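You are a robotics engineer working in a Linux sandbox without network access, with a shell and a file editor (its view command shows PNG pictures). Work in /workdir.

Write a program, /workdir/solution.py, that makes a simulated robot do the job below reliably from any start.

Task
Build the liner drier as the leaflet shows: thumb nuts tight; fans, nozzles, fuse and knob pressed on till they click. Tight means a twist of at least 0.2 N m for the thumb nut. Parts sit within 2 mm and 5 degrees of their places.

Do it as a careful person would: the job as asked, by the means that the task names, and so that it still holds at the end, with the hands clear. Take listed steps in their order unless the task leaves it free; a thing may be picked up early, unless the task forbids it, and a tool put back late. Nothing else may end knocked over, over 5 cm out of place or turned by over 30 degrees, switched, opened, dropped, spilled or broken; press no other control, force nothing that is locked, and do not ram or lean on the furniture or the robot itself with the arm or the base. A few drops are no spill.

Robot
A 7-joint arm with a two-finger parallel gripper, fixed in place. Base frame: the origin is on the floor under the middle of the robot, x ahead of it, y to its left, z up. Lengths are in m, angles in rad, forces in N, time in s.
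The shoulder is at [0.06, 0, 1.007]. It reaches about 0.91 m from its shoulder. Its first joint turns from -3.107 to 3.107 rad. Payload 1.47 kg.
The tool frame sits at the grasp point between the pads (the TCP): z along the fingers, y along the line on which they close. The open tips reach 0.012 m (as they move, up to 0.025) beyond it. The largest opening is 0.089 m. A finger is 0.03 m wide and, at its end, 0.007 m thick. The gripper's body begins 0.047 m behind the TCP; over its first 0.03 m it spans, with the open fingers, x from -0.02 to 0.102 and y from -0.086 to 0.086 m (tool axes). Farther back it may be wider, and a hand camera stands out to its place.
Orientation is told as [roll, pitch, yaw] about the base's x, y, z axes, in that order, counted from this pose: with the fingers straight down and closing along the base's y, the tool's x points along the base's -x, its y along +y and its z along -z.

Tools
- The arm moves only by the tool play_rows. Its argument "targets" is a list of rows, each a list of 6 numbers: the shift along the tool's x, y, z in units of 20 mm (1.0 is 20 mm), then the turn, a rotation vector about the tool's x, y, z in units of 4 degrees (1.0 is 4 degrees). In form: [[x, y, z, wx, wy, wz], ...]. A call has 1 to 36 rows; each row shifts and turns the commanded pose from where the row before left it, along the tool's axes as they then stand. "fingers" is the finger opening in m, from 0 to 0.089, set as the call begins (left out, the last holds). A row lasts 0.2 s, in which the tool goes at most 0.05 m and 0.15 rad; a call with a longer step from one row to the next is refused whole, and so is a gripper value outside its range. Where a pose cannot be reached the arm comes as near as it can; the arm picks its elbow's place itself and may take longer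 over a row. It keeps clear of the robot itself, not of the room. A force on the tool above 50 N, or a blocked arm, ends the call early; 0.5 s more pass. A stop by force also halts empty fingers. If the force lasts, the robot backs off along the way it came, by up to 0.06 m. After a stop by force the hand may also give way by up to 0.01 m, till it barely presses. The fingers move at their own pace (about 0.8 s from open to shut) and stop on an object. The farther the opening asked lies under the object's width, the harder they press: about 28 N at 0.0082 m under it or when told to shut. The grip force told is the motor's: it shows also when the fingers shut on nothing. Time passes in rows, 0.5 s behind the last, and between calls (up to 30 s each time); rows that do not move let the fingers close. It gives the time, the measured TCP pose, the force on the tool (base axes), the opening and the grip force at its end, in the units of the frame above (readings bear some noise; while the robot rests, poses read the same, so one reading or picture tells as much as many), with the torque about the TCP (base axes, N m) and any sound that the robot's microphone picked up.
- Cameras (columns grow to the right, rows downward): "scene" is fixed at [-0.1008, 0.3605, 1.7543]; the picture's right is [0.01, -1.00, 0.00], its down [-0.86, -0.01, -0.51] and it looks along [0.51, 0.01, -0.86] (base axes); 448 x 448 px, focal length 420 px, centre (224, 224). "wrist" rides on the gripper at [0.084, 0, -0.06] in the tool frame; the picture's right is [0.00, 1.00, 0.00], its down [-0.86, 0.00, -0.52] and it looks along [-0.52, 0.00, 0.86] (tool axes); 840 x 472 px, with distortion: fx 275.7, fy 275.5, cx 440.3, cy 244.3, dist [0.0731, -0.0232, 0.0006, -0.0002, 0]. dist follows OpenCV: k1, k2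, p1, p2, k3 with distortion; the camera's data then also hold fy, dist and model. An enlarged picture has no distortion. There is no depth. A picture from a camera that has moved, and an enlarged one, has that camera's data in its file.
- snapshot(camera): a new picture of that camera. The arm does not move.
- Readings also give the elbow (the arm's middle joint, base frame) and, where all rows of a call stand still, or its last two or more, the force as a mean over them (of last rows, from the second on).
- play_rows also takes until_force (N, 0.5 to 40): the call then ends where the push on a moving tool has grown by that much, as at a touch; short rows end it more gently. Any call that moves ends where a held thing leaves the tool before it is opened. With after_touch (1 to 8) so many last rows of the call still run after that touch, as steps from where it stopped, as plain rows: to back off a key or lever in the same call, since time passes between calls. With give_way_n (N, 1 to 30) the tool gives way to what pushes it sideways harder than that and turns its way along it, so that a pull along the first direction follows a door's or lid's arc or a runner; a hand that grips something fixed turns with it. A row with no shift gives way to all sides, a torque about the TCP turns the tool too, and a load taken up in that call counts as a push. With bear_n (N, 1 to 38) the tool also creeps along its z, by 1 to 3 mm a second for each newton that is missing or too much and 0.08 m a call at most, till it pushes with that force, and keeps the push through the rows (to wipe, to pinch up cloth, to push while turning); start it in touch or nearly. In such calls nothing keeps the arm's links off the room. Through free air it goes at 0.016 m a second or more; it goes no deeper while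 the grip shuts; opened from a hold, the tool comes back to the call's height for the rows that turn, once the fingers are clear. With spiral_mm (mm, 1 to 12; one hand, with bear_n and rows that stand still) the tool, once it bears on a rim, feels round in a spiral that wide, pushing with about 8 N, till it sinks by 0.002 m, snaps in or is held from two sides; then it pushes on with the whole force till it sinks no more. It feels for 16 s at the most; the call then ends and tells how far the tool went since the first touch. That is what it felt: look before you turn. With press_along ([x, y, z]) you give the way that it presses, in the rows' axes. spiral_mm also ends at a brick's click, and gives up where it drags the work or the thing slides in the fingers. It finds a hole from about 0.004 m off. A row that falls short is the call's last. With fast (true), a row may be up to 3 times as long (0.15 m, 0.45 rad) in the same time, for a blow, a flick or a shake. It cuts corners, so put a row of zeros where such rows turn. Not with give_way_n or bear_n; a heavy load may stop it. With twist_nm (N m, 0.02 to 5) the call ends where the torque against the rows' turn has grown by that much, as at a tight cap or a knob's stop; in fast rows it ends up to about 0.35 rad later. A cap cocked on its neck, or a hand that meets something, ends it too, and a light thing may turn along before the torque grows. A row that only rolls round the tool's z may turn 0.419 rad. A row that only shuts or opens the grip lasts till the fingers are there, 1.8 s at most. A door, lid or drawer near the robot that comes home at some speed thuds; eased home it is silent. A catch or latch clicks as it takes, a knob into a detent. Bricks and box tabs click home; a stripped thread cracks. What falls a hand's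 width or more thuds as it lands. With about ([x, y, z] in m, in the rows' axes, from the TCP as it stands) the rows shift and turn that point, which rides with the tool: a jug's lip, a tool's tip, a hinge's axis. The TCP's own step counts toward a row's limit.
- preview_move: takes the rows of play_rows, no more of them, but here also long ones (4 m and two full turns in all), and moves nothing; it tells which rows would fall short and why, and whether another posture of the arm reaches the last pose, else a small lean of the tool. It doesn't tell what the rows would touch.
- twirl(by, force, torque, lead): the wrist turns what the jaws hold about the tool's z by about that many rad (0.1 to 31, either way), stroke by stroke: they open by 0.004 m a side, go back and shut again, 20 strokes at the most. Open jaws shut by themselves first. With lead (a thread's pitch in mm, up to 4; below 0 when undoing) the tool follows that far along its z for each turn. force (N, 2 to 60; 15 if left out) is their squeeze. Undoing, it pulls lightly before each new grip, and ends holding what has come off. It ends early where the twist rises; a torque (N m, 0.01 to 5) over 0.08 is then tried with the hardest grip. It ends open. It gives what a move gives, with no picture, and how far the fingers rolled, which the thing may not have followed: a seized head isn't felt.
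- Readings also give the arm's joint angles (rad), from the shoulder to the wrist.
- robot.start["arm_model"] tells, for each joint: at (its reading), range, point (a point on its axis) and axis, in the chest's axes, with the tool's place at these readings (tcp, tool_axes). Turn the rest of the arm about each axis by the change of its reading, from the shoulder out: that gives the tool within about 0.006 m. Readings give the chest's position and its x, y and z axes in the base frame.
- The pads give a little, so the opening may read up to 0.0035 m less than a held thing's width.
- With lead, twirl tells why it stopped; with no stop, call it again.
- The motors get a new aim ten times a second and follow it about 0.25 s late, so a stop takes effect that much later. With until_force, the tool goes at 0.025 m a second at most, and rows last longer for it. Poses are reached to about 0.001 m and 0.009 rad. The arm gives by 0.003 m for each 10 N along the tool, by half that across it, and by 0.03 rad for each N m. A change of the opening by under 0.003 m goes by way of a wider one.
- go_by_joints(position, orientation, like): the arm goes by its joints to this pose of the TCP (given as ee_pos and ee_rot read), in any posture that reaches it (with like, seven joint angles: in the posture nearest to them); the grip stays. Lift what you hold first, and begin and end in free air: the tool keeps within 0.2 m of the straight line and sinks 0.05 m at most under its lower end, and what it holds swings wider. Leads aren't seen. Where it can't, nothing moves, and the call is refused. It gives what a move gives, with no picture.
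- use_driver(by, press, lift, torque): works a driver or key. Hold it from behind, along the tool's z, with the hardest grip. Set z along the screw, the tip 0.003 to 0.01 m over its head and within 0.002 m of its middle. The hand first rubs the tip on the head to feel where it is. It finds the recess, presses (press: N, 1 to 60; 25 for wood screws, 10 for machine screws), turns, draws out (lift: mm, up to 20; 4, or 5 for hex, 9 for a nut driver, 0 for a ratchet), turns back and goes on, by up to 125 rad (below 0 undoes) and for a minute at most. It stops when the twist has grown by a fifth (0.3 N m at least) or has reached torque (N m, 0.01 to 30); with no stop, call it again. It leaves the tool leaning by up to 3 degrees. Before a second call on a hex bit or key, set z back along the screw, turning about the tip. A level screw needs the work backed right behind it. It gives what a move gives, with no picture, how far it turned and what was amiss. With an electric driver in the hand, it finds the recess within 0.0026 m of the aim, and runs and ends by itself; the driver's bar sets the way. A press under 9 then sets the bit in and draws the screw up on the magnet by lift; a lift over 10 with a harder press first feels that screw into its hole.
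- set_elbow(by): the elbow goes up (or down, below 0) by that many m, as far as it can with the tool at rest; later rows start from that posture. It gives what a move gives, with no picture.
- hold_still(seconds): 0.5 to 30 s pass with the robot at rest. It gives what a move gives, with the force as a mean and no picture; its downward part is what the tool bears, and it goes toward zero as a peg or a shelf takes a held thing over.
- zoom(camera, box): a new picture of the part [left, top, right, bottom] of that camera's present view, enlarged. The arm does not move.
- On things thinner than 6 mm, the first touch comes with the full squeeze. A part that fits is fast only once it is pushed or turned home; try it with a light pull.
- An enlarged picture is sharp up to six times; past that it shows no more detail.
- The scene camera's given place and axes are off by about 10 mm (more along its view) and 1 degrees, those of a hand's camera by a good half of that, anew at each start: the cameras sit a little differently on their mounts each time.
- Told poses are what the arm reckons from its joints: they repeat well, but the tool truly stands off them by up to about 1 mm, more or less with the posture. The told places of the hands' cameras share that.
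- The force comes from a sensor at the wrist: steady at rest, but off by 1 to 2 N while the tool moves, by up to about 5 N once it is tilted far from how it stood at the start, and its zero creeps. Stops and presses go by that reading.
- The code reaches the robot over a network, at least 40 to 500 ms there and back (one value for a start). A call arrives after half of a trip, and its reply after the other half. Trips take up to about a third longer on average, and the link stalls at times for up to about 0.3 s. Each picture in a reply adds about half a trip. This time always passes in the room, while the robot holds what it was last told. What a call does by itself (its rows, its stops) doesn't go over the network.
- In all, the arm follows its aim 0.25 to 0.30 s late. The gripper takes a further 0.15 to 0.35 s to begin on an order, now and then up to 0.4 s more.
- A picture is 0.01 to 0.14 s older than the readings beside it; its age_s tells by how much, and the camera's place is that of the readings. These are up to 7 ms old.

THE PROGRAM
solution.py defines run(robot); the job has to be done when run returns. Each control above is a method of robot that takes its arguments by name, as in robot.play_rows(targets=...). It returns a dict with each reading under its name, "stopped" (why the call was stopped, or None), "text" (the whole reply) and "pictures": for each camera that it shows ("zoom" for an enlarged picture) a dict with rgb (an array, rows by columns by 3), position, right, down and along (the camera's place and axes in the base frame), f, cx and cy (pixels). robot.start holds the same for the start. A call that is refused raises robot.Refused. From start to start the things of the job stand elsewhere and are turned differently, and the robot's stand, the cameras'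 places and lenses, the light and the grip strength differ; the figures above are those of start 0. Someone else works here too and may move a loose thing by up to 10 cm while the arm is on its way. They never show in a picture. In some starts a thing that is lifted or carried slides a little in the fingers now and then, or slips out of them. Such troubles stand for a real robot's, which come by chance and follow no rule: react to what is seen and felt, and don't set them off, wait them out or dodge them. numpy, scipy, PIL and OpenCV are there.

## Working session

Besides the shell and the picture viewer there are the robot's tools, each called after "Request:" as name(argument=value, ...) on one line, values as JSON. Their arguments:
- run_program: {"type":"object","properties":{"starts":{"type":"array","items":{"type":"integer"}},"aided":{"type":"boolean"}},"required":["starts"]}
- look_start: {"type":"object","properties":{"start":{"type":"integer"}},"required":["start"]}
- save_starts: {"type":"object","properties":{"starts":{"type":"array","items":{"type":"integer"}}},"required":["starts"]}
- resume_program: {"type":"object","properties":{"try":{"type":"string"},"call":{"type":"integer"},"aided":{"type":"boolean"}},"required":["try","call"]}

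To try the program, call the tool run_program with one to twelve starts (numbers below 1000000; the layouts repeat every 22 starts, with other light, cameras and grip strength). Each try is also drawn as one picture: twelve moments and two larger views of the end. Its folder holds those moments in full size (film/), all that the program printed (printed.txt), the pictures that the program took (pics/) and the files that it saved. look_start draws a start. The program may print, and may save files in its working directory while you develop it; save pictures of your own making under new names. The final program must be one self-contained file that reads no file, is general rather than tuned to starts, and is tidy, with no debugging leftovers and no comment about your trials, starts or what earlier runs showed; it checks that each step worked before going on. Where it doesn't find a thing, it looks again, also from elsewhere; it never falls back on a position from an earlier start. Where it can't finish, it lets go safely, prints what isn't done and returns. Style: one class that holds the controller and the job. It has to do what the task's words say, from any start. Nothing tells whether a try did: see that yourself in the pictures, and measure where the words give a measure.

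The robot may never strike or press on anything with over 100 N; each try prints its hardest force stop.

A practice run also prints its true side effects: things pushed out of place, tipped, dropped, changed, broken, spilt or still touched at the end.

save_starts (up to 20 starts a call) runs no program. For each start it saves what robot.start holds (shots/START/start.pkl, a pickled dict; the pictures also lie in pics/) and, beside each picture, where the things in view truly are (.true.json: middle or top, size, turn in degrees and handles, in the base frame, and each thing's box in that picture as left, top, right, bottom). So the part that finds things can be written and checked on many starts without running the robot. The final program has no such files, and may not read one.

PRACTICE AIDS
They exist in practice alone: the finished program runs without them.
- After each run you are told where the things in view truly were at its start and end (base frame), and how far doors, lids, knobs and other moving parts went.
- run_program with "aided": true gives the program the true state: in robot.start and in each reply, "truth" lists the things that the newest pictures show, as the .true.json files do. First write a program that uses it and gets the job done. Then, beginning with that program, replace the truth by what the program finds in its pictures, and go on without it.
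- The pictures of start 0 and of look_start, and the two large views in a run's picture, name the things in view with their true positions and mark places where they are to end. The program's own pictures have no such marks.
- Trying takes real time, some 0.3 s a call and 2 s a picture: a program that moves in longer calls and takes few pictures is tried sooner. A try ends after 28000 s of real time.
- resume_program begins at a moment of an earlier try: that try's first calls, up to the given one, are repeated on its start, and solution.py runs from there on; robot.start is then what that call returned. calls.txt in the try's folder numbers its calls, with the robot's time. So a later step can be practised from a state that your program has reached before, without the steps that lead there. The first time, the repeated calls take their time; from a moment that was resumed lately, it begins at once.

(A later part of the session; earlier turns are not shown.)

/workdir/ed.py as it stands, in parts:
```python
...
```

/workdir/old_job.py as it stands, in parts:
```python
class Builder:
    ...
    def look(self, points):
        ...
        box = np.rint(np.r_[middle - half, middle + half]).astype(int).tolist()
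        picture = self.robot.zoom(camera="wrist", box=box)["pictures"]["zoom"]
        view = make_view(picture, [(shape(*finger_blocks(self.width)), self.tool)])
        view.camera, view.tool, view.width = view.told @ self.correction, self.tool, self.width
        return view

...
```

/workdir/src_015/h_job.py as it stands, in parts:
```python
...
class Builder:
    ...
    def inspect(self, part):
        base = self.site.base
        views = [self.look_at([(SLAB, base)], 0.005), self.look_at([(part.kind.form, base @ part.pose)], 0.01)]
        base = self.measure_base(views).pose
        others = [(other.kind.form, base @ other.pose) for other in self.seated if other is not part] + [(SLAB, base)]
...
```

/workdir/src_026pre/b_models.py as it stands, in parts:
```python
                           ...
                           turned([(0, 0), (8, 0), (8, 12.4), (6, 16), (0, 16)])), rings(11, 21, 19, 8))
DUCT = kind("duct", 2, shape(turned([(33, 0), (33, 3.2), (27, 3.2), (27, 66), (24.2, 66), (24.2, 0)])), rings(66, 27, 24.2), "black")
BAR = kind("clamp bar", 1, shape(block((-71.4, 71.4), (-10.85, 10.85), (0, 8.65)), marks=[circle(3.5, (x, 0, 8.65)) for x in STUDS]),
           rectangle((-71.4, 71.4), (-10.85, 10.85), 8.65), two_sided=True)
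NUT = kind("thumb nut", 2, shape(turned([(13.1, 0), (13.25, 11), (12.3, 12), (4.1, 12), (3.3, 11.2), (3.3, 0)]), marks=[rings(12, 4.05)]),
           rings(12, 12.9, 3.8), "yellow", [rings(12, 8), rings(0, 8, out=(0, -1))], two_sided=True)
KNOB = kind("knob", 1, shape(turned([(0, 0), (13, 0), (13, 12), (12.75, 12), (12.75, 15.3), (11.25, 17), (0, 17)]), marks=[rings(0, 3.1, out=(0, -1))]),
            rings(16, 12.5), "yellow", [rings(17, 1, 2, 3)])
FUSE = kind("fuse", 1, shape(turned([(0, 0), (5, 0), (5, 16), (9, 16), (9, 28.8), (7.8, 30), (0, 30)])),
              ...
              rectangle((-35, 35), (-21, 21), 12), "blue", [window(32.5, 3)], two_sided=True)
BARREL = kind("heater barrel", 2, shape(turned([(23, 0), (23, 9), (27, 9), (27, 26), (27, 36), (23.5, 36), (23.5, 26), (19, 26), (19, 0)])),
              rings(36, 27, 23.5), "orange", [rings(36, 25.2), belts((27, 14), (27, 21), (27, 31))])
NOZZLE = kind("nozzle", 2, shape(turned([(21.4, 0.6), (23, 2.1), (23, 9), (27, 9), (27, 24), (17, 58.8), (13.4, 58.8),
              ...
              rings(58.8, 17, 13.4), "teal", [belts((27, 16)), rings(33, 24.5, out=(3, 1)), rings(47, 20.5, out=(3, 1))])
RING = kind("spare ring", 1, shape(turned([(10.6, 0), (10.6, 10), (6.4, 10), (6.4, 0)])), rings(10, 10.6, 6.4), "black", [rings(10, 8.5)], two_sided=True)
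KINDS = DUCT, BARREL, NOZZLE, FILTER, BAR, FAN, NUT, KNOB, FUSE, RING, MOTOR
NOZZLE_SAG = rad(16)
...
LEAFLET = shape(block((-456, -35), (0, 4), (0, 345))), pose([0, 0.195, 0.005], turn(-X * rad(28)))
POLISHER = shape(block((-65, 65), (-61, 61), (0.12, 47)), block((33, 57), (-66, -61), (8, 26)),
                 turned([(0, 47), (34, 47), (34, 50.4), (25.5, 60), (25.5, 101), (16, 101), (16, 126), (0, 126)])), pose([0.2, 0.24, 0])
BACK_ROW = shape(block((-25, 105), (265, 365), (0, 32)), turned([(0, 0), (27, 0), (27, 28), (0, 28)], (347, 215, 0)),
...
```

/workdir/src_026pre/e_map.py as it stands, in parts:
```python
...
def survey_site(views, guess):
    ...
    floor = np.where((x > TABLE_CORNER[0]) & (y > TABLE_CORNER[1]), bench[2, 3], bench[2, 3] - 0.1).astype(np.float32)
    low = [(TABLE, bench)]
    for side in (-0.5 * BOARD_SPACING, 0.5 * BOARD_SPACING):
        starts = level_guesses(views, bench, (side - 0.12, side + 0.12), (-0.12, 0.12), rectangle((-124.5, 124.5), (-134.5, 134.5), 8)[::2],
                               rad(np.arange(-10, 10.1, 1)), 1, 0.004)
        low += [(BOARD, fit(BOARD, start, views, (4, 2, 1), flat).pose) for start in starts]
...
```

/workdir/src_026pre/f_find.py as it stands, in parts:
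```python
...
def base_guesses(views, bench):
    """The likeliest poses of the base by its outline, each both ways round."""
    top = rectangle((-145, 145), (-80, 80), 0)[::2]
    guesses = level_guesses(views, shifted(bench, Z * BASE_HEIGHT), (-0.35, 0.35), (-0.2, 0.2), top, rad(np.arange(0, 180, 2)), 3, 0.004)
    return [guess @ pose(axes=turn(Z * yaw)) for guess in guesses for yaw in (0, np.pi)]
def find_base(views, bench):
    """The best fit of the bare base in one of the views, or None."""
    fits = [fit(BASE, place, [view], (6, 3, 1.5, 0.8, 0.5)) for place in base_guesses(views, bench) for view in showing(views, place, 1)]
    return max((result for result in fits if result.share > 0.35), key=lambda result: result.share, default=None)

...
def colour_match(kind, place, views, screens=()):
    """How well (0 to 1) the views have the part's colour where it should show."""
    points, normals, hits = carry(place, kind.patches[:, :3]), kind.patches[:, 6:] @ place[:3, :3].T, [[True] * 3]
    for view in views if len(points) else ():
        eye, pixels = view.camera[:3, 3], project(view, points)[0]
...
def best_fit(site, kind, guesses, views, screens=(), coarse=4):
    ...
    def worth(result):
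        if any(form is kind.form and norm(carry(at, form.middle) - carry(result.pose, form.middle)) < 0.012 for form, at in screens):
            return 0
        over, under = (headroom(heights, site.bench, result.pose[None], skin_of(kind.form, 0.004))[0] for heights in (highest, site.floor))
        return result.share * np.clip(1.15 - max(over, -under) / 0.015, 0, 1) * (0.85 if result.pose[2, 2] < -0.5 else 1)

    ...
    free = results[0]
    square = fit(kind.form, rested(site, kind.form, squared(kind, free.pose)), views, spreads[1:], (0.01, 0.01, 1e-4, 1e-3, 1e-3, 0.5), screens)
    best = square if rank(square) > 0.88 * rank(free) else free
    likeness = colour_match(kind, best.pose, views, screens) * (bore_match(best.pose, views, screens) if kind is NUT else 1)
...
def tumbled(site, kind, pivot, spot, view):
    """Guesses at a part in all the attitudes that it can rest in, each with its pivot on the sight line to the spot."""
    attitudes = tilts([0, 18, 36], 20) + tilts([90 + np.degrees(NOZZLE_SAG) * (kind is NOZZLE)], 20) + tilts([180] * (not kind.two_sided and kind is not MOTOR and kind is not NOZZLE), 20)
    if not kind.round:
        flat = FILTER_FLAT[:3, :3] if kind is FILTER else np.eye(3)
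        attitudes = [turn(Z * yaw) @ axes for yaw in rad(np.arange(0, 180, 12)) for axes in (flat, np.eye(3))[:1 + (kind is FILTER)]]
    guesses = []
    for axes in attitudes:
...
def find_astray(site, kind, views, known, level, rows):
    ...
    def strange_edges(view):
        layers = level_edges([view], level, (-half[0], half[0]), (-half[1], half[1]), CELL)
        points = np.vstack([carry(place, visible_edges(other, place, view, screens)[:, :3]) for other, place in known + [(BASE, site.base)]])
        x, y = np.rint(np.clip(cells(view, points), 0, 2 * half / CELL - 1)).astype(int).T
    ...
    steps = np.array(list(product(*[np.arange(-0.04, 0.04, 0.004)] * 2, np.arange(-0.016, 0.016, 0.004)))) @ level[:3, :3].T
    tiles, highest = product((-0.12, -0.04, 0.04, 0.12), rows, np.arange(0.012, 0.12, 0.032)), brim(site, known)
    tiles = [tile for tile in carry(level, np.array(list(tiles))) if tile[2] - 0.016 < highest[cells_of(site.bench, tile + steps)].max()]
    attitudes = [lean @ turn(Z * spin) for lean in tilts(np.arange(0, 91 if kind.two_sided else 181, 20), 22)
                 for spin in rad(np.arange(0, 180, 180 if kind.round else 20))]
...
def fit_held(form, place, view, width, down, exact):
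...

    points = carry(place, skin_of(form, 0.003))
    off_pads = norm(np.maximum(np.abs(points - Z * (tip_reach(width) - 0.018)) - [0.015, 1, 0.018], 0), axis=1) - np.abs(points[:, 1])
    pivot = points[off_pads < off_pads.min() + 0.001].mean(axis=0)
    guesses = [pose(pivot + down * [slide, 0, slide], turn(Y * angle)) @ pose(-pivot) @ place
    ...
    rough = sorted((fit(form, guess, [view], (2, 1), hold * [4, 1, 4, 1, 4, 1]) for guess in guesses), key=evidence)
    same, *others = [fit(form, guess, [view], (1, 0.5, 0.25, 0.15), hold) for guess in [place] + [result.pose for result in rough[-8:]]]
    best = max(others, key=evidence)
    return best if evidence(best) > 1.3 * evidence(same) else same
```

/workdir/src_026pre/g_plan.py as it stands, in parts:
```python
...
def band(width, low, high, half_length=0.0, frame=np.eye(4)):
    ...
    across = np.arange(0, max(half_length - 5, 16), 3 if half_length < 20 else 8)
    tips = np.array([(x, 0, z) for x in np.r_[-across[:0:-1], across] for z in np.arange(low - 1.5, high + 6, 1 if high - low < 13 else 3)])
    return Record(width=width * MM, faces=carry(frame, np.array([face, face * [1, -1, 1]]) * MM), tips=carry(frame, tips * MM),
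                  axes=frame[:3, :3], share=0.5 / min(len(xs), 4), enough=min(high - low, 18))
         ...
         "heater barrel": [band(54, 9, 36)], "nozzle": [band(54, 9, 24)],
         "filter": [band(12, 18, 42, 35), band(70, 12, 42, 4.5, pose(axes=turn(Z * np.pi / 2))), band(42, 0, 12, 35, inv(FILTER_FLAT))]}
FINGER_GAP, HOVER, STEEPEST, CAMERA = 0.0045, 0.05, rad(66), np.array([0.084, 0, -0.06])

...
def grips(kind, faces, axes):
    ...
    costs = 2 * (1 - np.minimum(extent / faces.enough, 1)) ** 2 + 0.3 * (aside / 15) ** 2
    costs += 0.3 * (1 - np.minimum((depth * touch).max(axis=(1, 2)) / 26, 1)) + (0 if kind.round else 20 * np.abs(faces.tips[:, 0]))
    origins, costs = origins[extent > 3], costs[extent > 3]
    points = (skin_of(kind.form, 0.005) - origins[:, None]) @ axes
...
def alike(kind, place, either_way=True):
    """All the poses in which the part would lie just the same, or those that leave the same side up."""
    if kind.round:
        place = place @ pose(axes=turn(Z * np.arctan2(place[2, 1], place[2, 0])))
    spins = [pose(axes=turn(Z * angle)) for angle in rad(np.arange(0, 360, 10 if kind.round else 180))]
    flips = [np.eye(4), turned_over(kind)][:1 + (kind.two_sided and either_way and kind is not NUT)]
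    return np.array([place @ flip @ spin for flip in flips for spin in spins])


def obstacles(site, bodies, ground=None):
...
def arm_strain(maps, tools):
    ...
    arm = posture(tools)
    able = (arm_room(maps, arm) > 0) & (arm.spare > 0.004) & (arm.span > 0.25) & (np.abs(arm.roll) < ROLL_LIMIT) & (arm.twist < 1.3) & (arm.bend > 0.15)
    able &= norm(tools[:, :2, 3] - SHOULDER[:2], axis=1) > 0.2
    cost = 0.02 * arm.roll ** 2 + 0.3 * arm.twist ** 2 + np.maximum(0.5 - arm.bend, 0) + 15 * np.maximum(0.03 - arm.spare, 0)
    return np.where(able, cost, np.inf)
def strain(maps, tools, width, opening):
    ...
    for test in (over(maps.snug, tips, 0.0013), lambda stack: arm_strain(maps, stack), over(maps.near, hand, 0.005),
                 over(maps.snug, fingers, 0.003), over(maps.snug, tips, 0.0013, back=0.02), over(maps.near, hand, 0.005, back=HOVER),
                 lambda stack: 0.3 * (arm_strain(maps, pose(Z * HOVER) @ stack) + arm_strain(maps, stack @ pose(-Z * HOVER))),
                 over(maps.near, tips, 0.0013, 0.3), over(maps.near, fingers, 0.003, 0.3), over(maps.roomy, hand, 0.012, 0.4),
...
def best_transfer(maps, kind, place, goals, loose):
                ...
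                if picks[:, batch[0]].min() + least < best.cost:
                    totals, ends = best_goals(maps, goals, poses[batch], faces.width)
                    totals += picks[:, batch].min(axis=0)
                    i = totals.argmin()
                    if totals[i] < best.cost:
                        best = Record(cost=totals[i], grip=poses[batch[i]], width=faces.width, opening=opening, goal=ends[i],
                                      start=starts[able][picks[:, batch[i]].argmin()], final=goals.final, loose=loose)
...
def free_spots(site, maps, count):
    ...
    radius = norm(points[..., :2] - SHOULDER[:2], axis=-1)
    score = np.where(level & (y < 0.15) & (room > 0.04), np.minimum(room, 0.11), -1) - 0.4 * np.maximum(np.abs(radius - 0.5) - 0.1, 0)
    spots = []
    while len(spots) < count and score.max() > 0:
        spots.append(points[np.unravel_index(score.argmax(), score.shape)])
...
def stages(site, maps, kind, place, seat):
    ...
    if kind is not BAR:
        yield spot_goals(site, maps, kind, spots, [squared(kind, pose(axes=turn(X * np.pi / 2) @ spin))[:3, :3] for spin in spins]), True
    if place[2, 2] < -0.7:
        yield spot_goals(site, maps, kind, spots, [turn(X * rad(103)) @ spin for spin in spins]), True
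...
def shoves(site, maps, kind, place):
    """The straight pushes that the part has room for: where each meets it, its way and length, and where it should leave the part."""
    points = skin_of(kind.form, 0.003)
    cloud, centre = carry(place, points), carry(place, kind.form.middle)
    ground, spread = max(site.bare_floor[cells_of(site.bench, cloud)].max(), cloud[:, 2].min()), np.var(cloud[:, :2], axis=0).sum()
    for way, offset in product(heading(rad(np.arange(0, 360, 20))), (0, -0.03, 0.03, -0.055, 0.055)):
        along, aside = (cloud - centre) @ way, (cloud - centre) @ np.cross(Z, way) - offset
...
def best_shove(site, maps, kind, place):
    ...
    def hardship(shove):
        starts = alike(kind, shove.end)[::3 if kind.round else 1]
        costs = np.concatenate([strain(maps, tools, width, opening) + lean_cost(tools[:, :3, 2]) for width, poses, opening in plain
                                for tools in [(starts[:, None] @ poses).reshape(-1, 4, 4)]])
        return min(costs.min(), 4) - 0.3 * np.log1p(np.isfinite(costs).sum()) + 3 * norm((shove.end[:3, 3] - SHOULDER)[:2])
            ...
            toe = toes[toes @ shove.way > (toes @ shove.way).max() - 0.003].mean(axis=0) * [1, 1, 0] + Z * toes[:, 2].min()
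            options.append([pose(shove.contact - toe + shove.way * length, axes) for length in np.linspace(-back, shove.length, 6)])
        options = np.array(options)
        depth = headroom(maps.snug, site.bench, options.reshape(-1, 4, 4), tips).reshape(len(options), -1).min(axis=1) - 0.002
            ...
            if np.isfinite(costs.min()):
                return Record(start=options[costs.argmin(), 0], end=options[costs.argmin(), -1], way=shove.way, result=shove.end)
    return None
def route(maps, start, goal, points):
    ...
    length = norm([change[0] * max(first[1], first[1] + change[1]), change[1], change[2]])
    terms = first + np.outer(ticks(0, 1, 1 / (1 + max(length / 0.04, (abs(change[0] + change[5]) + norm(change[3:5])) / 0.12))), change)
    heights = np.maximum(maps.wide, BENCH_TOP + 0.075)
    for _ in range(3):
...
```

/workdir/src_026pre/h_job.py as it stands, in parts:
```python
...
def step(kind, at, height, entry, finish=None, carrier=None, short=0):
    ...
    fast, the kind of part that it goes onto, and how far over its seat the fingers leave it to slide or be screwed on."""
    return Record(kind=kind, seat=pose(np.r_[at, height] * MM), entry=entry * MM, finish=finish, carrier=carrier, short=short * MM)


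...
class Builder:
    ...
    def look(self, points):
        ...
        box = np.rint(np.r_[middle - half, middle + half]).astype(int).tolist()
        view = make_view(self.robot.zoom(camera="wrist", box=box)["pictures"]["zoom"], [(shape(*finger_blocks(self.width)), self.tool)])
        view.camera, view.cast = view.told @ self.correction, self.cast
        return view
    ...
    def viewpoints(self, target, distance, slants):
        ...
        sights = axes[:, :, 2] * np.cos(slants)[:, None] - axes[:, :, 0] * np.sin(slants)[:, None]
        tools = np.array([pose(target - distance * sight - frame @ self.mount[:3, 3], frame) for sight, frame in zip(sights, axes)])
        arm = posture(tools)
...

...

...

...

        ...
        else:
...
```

```bash
cd /workdir && cat > tidy1.py <<'EOF'
from ed import sub
sub('src/b_models.py',
('''DUCT = kind("duct", 2, shape(turned([(33, 0), (33, 3.2), (27, 3.2), (27, 66), (24.2, 66), (24.2, 0)])), rings(66, 27, 24.2), "black")''',
 '''DUCT = kind("duct", 2, shape(turned([(33, 0), (33, 3.2), (27, 3.2), (27, 66), (24.2, 66), (24.2, 0)])),
            rings(66, 27, 24.2), "black")'''),
('''shape(block((-71.4, 71.4), (-10.85, 10.85), (0, 8.65)), marks=[circle(3.5, (x, 0, 8.65)) for x in STUDS]),''',
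 '''shape(block((-71.4, 71.4), (-10.85, 10.85), (0, 8.65)),
                                 marks=[circle(3.5, (x, 0, 8.65)) for x in STUDS]),'''),
('''(3.3, 11.2), (3.3, 0)]), marks=[rings(12, 4.05)]),''', '''(3.3, 11.2), (3.3, 0)]),
                                 marks=[rings(12, 4.05)]),'''),
('''(11.25, 17), (0, 17)]), marks=[rings(0, 3.1, out=(0, -1))]),''', '''(11.25, 17), (0, 17)]),
                             marks=[rings(0, 3.1, out=(0, -1))]),'''),
('''(27, 26), (27, 36), (23.5, 36), (23.5, 26), (19, 26), (19, 0)])),''', '''(27, 26), (27, 36), (23.5, 36),
                                                (23.5, 26), (19, 26), (19, 0)])),'''),
('''(6.4, 0)])), rings(10, 10.6, 6.4), "black"''', '''(6.4, 0)])),
            rings(10, 10.6, 6.4), "black"'''),
('''POLISHER = shape(block((-65, 65), (-61, 61), (0.12, 47)), block((33, 57), (-66, -61), (8, 26)),
                 turned([(0, 47), (34, 47), (34, 50.4), (25.5, 60), (25.5, 101), (16, 101), (16, 126), (0, 126)])), pose([0.2, 0.24, 0])''',
 '''POLISHER = (shape(block((-65, 65), (-61, 61), (0.12, 47)), block((33, 57), (-66, -61), (8, 26)),
                  turned([(0, 47), (34, 47), (34, 50.4), (25.5, 60), (25.5, 101), (16, 101), (16, 126), (0, 126)])),
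            pose([0.2, 0.24, 0]))'''),
)
sub('src/e_map.py',
('''    low = [(TABLE, bench)]
''', '''    low, rim = [(TABLE, bench)], rectangle((-124.5, 124.5), (-134.5, 134.5), 8)[::2]
'''),
('''(-0.12, 0.12), rectangle((-124.5, 124.5), (-134.5, 134.5), 8)[::2],
                               rad(np.arange(-10, 10.1, 1)), 1, 0.004)''', '''(-0.12, 0.12), rim, rad(np.arange(-10, 10.1)), 1, 0.004)'''),
)
sub('src/f_find.py',
('''    top = rectangle((-145, 145), (-80, 80), 0)[::2]
    guesses = level_guesses(views, shifted(bench, Z * BASE_HEIGHT), (-0.35''', '''    top, level = rectangle((-145, 145), (-80, 80), 0)[::2], shifted(bench, Z * BASE_HEIGHT)
    guesses = level_guesses(views, level, (-0.35'''),
('''(6, 3, 1.5, 0.8, 0.5)) for place in base_guesses(views, bench) for view''', '''(6, 3, 1.5, 0.8, 0.5))
            for place in base_guesses(views, bench) for view'''),
('''        if any(form is kind.form and norm(carry(at, form.middle) - carry(result.pose, form.middle)) < 0.012 for form, at in screens):
            return 0
        over, under = (headroom(heights, site.bench, result.pose[None], skin_of(kind.form, 0.004))[0] for heights in (highest, site.floor))
''', '''        middle, points = carry(result.pose, kind.form.middle), skin_of(kind.form, 0.004)
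        if any(form is kind.form and norm(carry(at, form.middle) - middle) < 0.012 for form, at in screens):
            return 0
        over, under = (headroom(heights, site.bench, result.pose[None], points)[0] for heights in (highest, site.floor))
'''),
('''    square = fit(kind.form, rested(site, kind.form, squared(kind, free.pose)), views, spreads[1:], (0.01, 0.01, 1e-4, 1e-3, 1e-3, 0.5), screens)
''', '''    resting = rested(site, kind.form, squared(kind, free.pose))
    square = fit(kind.form, resting, views, spreads[1:], (0.01, 0.01, 1e-4, 1e-3, 1e-3, 0.5), screens)
'''),
('''    attitudes = tilts([0, 18, 36], 20) + tilts([90 + np.degrees(NOZZLE_SAG) * (kind is NOZZLE)], 20) + tilts([180] * (not kind.two_sided and kind is not MOTOR and kind is not NOZZLE), 20)
    if not kind.round:
        flat = FILTER_FLAT[:3, :3] if kind is FILTER else np.eye(3)
        attitudes = [turn(Z * yaw) @ axes for yaw in rad(np.arange(0, 180, 12)) for axes in (flat, np.eye(3))[:1 + (kind is FILTER)]]
''', '''    if kind.round:
        never_on_head = kind.two_sided or kind is MOTOR or kind is NOZZLE
        attitudes = tilts([0, 18, 36, 90 + np.degrees(NOZZLE_SAG) * (kind is NOZZLE)] + ([] if never_on_head else [180]), 20)
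    else:
        faces = [FILTER_FLAT[:3, :3], np.eye(3)] if kind is FILTER else [np.eye(3)]
        attitudes = [turn(Z * yaw) @ axes for yaw in rad(np.arange(0, 180, 12)) for axes in faces]
'''),
('''[:, :3]) for other, place in known + [(BASE, site.base)]])''', '''[:, :3])
                            for other, place in known + [(BASE, site.base)]])'''),
('''    tiles, highest = product((-0.12, -0.04, 0.04, 0.12), rows, np.arange(0.012, 0.12, 0.032)), brim(site, known)
    tiles = [tile for tile in carry(level, np.array(list(tiles))) if tile[2] - 0.016 < highest[cells_of(site.bench, tile + steps)].max()]
''', '''    tiles = carry(level, np.array(list(product((-0.12, -0.04, 0.04, 0.12), rows, np.arange(0.012, 0.12, 0.032)))))
    highest = brim(site, known)
    tiles = [tile for tile in tiles if tile[2] - 0.016 < highest[cells_of(site.bench, tile + steps)].max()]
'''),
('''    points = carry(place, skin_of(form, 0.003))
    off_pads = norm(np.maximum(np.abs(points - Z * (tip_reach(width) - 0.018)) - [0.015, 1, 0.018], 0), axis=1) - np.abs(points[:, 1])
''', '''    points, pads = carry(place, skin_of(form, 0.003)), Z * (tip_reach(width) - 0.018)
    off_pads = norm(np.maximum(np.abs(points - pads) - [0.015, 1, 0.018], 0), axis=1) - np.abs(points[:, 1])
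'''),
('''    same, *others = [fit(form, guess, [view], (1, 0.5, 0.25, 0.15), hold) for guess in [place] + [result.pose for result in rough[-8:]]]
''', '''    starts = [place] + [result.pose for result in rough[-8:]]
    same, *others = [fit(form, start, [view], (1, 0.5, 0.25, 0.15), hold) for start in starts]
'''),
)
sub('src/g_plan.py',
('''    tips = np.array([(x, 0, z) for x in np.r_[-across[:0:-1], across] for z in np.arange(low - 1.5, high + 6, 1 if high - low < 13 else 3)])
''', '''    heights = np.arange(low - 1.5, high + 6, 1 if high - low < 13 else 3)
    tips = np.array([(x, 0, z) for x in np.r_[-across[:0:-1], across] for z in heights])
'''),
('''pose(axes=turn(Z * np.pi / 2))), band(42, 0, 12, 35, inv(FILTER_FLAT))]}''', '''pose(axes=turn(Z * np.pi / 2))),
                    band(42, 0, 12, 35, inv(FILTER_FLAT))]}'''),
('''/ 26, 1)) + (0 if kind.round else 20 * np.abs(faces.tips[:, 0]))''', '''/ 26, 1))
    costs += 0 if kind.round else 20 * np.abs(faces.tips[:, 0])'''),
('''(arm.span > 0.25) & (np.abs(arm.roll) < ROLL_LIMIT) & (arm.twist < 1.3) & (arm.bend > 0.15)
    able &= norm(tools[:, :2, 3] - SHOULDER[:2], axis=1) > 0.2
''', '''(arm.span > 0.25) & (np.abs(arm.roll) < ROLL_LIMIT)
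    able &= (arm.twist < 1.3) & (arm.bend > 0.15) & (norm(tools[:, :2, 3] - SHOULDER[:2], axis=1) > 0.2)
'''),
('''over(maps.snug, tips, 0.0013, back=0.02), over(maps.near, hand, 0.005, back=HOVER),''', '''over(maps.snug, tips, 0.0013, back=0.02),
                 over(maps.near, hand, 0.005, back=HOVER),'''),
('''    score = np.where(level & (y < 0.15) & (room > 0.04), np.minimum(room, 0.11), -1) - 0.4 * np.maximum(np.abs(radius - 0.5) - 0.1, 0)
''', '''    score = np.where(level & (y < 0.15) & (room > 0.04), np.minimum(room, 0.11), -1)
    score -= 0.4 * np.maximum(np.abs(radius - 0.5) - 0.1, 0)
'''),
('''        yield spot_goals(site, maps, kind, spots, [squared(kind, pose(axes=turn(X * np.pi / 2) @ spin))[:3, :3] for spin in spins]), True
''', '''        sides = [squared(kind, pose(axes=turn(X * np.pi / 2) @ spin))[:3, :3] for spin in spins]
        yield spot_goals(site, maps, kind, spots, sides), True
'''),
('''where each meets it, its way and length, and where it should leave the part."""''', '''where each meets it, its way and length, and where it should
    leave the part."""'''),
('''    ground, spread = max(site.bare_floor[cells_of(site.bench, cloud)].max(), cloud[:, 2].min()), np.var(cloud[:, :2], axis=0).sum()
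''', '''    ground = max(site.bare_floor[cells_of(site.bench, cloud)].max(), cloud[:, 2].min())
    spread = np.var(cloud[:, :2], axis=0).sum()
'''),
('''lean_cost(tools[:, :3, 2]) for width, poses, opening in plain
                                for tools in [(starts[:, None] @ poses).reshape(-1, 4, 4)]])''', '''lean_cost(tools[:, :3, 2])
                                for width, poses, opening in plain for tools in [(starts[:, None] @ poses).reshape(-1, 4, 4)]])'''),
('''            options.append([pose(shove.contact - toe + shove.way * length, axes) for length in np.linspace(-back, shove.length, 6)])
''', '''            lengths = np.linspace(-back, shove.length, 6)
            options.append([pose(shove.contact - toe + shove.way * length, axes) for length in lengths])
'''),
('''    terms = first + np.outer(ticks(0, 1, 1 / (1 + max(length / 0.04, (abs(change[0] + change[5]) + norm(change[3:5])) / 0.12))), change)
''', '''    angle = abs(change[0] + change[5]) + norm(change[3:5])
    terms = first + np.outer(ticks(0, 1, 1 / (1 + max(length / 0.04, angle / 0.12))), change)
'''),
)
sub('src/h_job.py',
('''    return Record(kind=kind, seat=pose(np.r_[at, height] * MM), entry=entry * MM, finish=finish, carrier=carrier, short=short * MM)
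''', '''    seat = pose(np.r_[at, height] * MM)
    return Record(kind=kind, seat=seat, entry=entry * MM, finish=finish, carrier=carrier, short=short * MM)
'''),
('''        view = make_view(self.robot.zoom(camera="wrist", box=box)["pictures"]["zoom"], [(shape(*finger_blocks(self.width)), self.tool)])
''', '''        picture = self.robot.zoom(camera="wrist", box=box)["pictures"]["zoom"]
        view = make_view(picture, [(shape(*finger_blocks(self.width)), self.tool)])
'''),
('''        tools = np.array([pose(target - distance * sight - frame @ self.mount[:3, 3], frame) for sight, frame in zip(sights, axes)])
''', '''        tools = np.array(list(map(pose, target - distance * sights - axes @ self.mount[:3, 3], axes)))
'''),
('''        good = (arm.spare > 0.015) & (arm.span > 0.27) & (np.abs(arm.roll) < ROLL_LIMIT) & (arm.twist < 0.9) & (arm.bend > 0.3)
        good &= (norm(tools[:, :2, 3] - SHOULDER[:2], axis=1) > 0.24) & (headroom(self.maps.wide, self.maps.bench, tools, self.load_points()) > 0.03)
''', '''        good = (arm.spare > 0.015) & (arm.span > 0.27) & (np.abs(arm.roll) < ROLL_LIMIT) & (arm.twist < 0.9) & (arm.bend > 0.3)
        good &= norm(tools[:, :2, 3] - SHOULDER[:2], axis=1) > 0.24
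        good &= headroom(self.maps.wide, self.maps.bench, tools, self.load_points()) > 0.03
'''),
('''            if clear and max(fit(form, part.pose, [view], (1.5, 0.8, 0.5), (0.002,) * 3 + (0.1,) * 3, screens).share for view in clear) < 0.27:
                self.forget(part)
        area = [(-0.5, 0.75), (-0.22, 0.3)] if around is None else [(middle - 0.22, middle + 0.22) for middle in carry(inv(site.bench), around)[:2]]
''', '''            fits = [fit(form, part.pose, [view], (1.5, 0.8, 0.5), (0.002,) * 3 + (0.1,) * 3, screens) for view in clear]
            if fits and max(result.share for result in fits) < 0.27:
                self.forget(part)
        area = (-0.5, 0.75), (-0.22, 0.3)
        if around is not None:
            area = [(middle - 0.22, middle + 0.22) for middle in carry(inv(site.bench), around)[:2]]
'''),
('''            self.loose += find_parts(site, views, {**self.missing(), RING.name: 0}, self.bodies(), site.base, (-0.15, 0.15), (-0.085, 0.085))
''', '''            wanted = {**self.missing(), RING.name: 0}
            self.loose += find_parts(site, views, wanted, self.bodies(), site.base, (-0.15, 0.15), (-0.085, 0.085))
'''),
('''            part = kind is not RING and self.missing()[kind.name] and views and find_astray(self.site, kind, views, self.bodies(), level, rows)
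''', '''            sought = views and kind is not RING and self.missing()[kind.name]
            part = sought and find_astray(self.site, kind, views, self.bodies(), level, rows)
'''),
('''        guesses = [rested(self.site, form, nudged(part.pose @ middle, np.r_[0, 0, 0, turn_of(lean)]) @ inv(middle)) for lean in leans]
''', '''        guesses = [nudged(part.pose @ middle, np.r_[0, 0, 0, turn_of(lean)]) @ inv(middle) for lean in leans]
        guesses = [rested(self.site, form, guess) for guess in guesses]
'''),
('''        screens = [(screen, inv(self.tool) @ at) for screen, at in view.screens + [(SLAB, self.site.base)] + self.built(self.site.base)]
''', '''        screens = view.screens + [(SLAB, self.site.base)] + self.built(self.site.base)
        screens = [(screen, inv(self.tool) @ at) for screen, at in screens]
'''),
('''        return Record(kind=job.kind, pose=seen.pose, share=share, home=share > 0.35 and max(aside, height, -0.6 * height) < 0.0025 and lean < rad(5),
''', '''        return Record(kind=job.kind, pose=seen.pose, share=share,
                      home=share > 0.35 and max(aside, height, -0.6 * height) < 0.0025 and lean < rad(5),
'''),
('''            return [self.look_at([(SLAB, self.site.base)], 0.005), self.look_at([(job.kind.form, self.site.base @ job.seat)], 0.015)]
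''', '''            base = self.site.base
            return [self.look_at([(SLAB, base)], 0.005), self.look_at([(job.kind.form, base @ job.seat)], 0.015)]
'''),
('''@ pose(axes=lean) for share in (0, 0.5, 1) for lean in tilts([0, 12], 18)]''', '''@ pose(axes=lean)
                       for share in (0, 0.5, 1) for lean in tilts([0, 12], 18)]'''),
('''part, others) for part, others, choice in zip(parts, maps, choices) if choice]''', '''part, others)
                     for part, others, choice in zip(parts, maps, choices) if choice]'''),
('''"""The planned grip on the part as it now shows. If it has to be, it is raised or drawn in a little, or not turned along."""''',
 '''"""The planned grip on the part as it now shows: if need be, raised or drawn in a little, or not turned along."""'''),
('''        views = [self.look_at([(SLAB, base)], 0.005), self.look_at([self.held_body(), (form, shifted(base @ local, Z * (job.entry - job.short)))], 0.008)]
''', '''        at_entry = form, shifted(base @ local, Z * (job.entry - job.short))
        views = [self.look_at([(SLAB, base)], 0.005), self.look_at([self.held_body(), at_entry], 0.008)]
'''),
('''                seen = fit(other.kind.form, base @ other.seat, views, (1, 0.5, 0.25), (0.001, 0.001, 1e-4, 0.003, 0.003, 0.01), [self.held_body(), (SLAB, base)])
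''', '''                hold, screens = (0.001, 0.001, 1e-4, 0.003, 0.003, 0.01), [self.held_body(), (SLAB, base)]
                seen = fit(other.kind.form, base @ other.seat, views, (1, 0.5, 0.25), hold, screens)
'''),
('''        clear = max(entry + 0.02, 0.012 - headroom(self.maps.near, self.site.bench, goal[None], skin_of(held.kind.form, 0.004))[0])
''', '''        sunk = -headroom(self.maps.near, self.site.bench, goal[None], skin_of(held.kind.form, 0.004))[0]
        clear = max(entry + 0.02, sunk + 0.012)
'''),
('''            self.play([shifted(tool, -Z * (0 if job.kind is MOTOR else 0.006 if job.kind is NUT else 0.003))], 0.001, until_force=4)
''', '''            beyond = 0 if job.kind is MOTOR else 0.006 if job.kind is NUT else 0.003
            self.play([shifted(tool, -Z * beyond)], 0.001, until_force=4)
'''),
('''"""For a part that sits in its fit but isn't fast: screws it on once more, or presses it home with the shut finger tips."""''',
 '''"""For a part that sits in its fit but isn't fast: screws it on once more, or presses it home with the finger tips."""'''),
('''            self.settle(pose(self.lost_near + Z * (NUT_HOLD + tip_reach(NUT_OPENING)), swing(self.tool[:3, 2], -Z) @ self.tool[:3, :3]))
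''', '''            upright = swing(self.tool[:3, 2], -Z) @ self.tool[:3, :3]
            self.settle(pose(self.lost_near + Z * (NUT_HOLD + tip_reach(NUT_OPENING)), upright))
'''),
)
EOF
python3 tidy1.py && for f in src/*.py; do awk -v f=$f 'length>130{print f":"NR": "$0}' $f; done; ./build.sh dev; cat > unused.py <<'EOF'
import ast,glob,collections,re
src=''.join(open(f).read() for f in sorted(glob.glob('src/*.py')))
t=ast.parse(src)
loads=collections.Counter(n.id for n in ast.walk(t) if isinstance(n,ast.Name) and isinstance(n.ctx,ast.Load))
attrs=collections.Counter(n.attr for n in ast.walk(t) if isinstance(n,ast.Attribute) and isinstance(n.ctx,ast.Load))
for n in t.body:
    names=[n.name] if isinstance(n,(ast.FunctionDef,ast.ClassDef)) else [m.id for m in ast.walk(n) if isinstance(m,ast.Name) and isinstance(m.ctx,ast.Store)] if isinstance(n,ast.Assign) else [a.asname or a.name for a in n.names] if isinstance(n,(ast.Import,ast.ImportFrom)) else []
    for x in names:
        if not loads[x]: print('unused global',x)
for f in ast.walk(t):
    if isinstance(f,ast.FunctionDef):
        l={n.id for n in ast.walk(f) if isinstance(n,ast.Name) and isinstance(n.ctx,ast.Load)}
        s={n.id for n in ast.walk(f) if isinstance(n,ast.Name) and isinstance(n.ctx,ast.Store)}|{a.arg for a in f.args.args}
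        for x in s-l-{'_'}: print('unused in',f.name,x)
        if not loads[f.name] and not attrs[f.name]: print('unused func',f.name)
for c in ast.walk(t):
    if isinstance(c,ast.Call) and getattr(c.func,'id','')=='Record':
        for k in c.keywords:
            if k.arg and not attrs[k.arg]: print('unused field',k.arg,c.lineno)
EOF
python3 unused.py
```

```text
1978 solution.py
unused global run
unused func run
unused func __init__
unused field result 1185
unused field goal 1072
```

```bash
cd /workdir && grep -n "\.goal\b\|\.result\b" t20.py t2*.py t3*.py t4*.py hooks*.py | head; python3 - <<'EOF'
from ed import sub
sub('src/g_plan.py',
(''', way=shove.way, result=shove.end)''', ''', way=shove.way)'''),
('''                    totals, ends = best_goals(maps, goals, poses[batch], faces.width)
                    totals += picks[:, batch].min(axis=0)
''','''                    totals = best_goals(maps, goals, poses[batch], faces.width)[0] + picks[:, batch].min(axis=0)
'''),
('''opening=opening, goal=ends[i],''','''opening=opening,'''))
EOF
./build.sh dev; python3 unused.py; (time OMP_NUM_THREADS=1 python3 t15.py 0 10) 2>&1 | tail -6; cat S
```

```text
t20.py:20:            le=[np.degrees(angle_between((p@plan.grip)[:3,2],-Z)) for p in (plan.start,plan.goal)]
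t20.py:23:            place=rested(site,kind.form,squared(kind,plan.goal))
t20.py:20:            le=[np.degrees(angle_between((p@plan.grip)[:3,2],-Z)) for p in (plan.start,plan.goal)]
t20.py:23:            place=rested(site,kind.form,squared(kind,plan.goal))
t22.py:12:        o.append('%d:'%yaw+('%.1f(%d,%d)'%(plan.cost,*[np.degrees(angle_between((q@plan.grip)[:3,2],-Z)).round() for q in (plan.start,plan.goal)]) if plan else '-'))
t28.py:15:        place=sh.result
t38.py:13:        print(' ',kind.name,i,len(g.poses),p and ('%.2f'%p.cost,(p.grip[:3,3]*1000).round(),[round(np.degrees(angle_between((q@p.grip)[:3,2],-Z))) for q in (p.start,p.goal)],round(np.degrees(angle_between(p.goal[:3,2],Z)))),'%.1fs'%(time.process_time()-t))
t38.py:16:    place=rested(site,kind.form,squared(kind,p.goal))
1977 solution.py
unused global run
unused func run
unused func __init__
0 t2+14 b [0. 0.] [[-1.0, 195.0], [199.0, 241.0]] duc:0.65,0.67 hea:0.56,0.57 noz:0.52,0.46 fil:0.50 cla:0.73 e3 6°/0 fan:0.59,0.42 thu:0.61,0.48 kno:0.49 fus:0.68 spa:0.75 mot:0.50,0.46
10 t1+8 b [0. 0.] [[-5.0, 197.0], [199.0, 241.0]] duc:0.65,0.73 hea:0.72,0.65 noz:0.55,0.65 fil:0.63 cla:0.52 e6 4°/25 fan:0.62,0.63 thu:0.65,0.42 kno:0.59 fus:0.63 spa:0.68 mot:0.56,0.64

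real	0m26.514s
user	0m26.198s
sys	0m0.466s
#!/bin/bash
# S run : one-line-per-step summary of what is unusual
for R in /workdir/runs/${1}*; do echo "## $(basename $R)"; python3 - $R <<'P'
import re,sys
out=[];cur='';last=None
for l in open(sys.argv[1]+'/log.txt'):
    l=l.strip(); t=None
    if l.startswith('=== step'): p=l.split(); out.append(cur); cur='[%s %s @%s]'%(p[2],p[3][:3],p[p.index('call')+1]); continue
    if l.startswith('plan'):
        m=re.match(r'plan (\S+) (final )?(loose )?.* r(\S+) lean (\d+)',l); t='plan none' if not m else None if m[2] and float(m[1])<1 else 'plan%s%s r%s l%s'%(m[1],'L'*bool(m[3]),m[4],m[5])
    elif l.startswith('#'):
        if 'twirl' in l: t='tw'+('!' if 'torque asked' in l else ' '+l.split('|')[1][:60] if l.count('|') and l.split('|')[1] else '')
        elif 'bear_n' in l:
            f=re.search(r'mF\[(.*?)\]',l); f=[round(float(x)) for x in f[1].split(',')] if f else ''
            st=l.split('|')[1] if '|' in l else ''
            t=('sp' if 'spiral' in l else 'b'+re.search(r'bear_n=(\d+)',l)[1]+str(f).replace(' ',''))+('*' if 'snap' in l else '')+('' if 'sank' in st or not st else '<'+st[:70]+'>')
        elif 'until_force' in l and 'snap' in l: t='touch*'
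        else: t=l.split()[0]+' '+' '.join(l.split('|')[1:])[:130]
    elif re.match(r'(locate|base|seat|parts|grip|inspect HOME|cal)',l): pass
    else: t=l[:150]
    if t: cur+=' '+t+';'
out.append(cur); print(' '.join(o for o in out if ';' in o))
P
done
```

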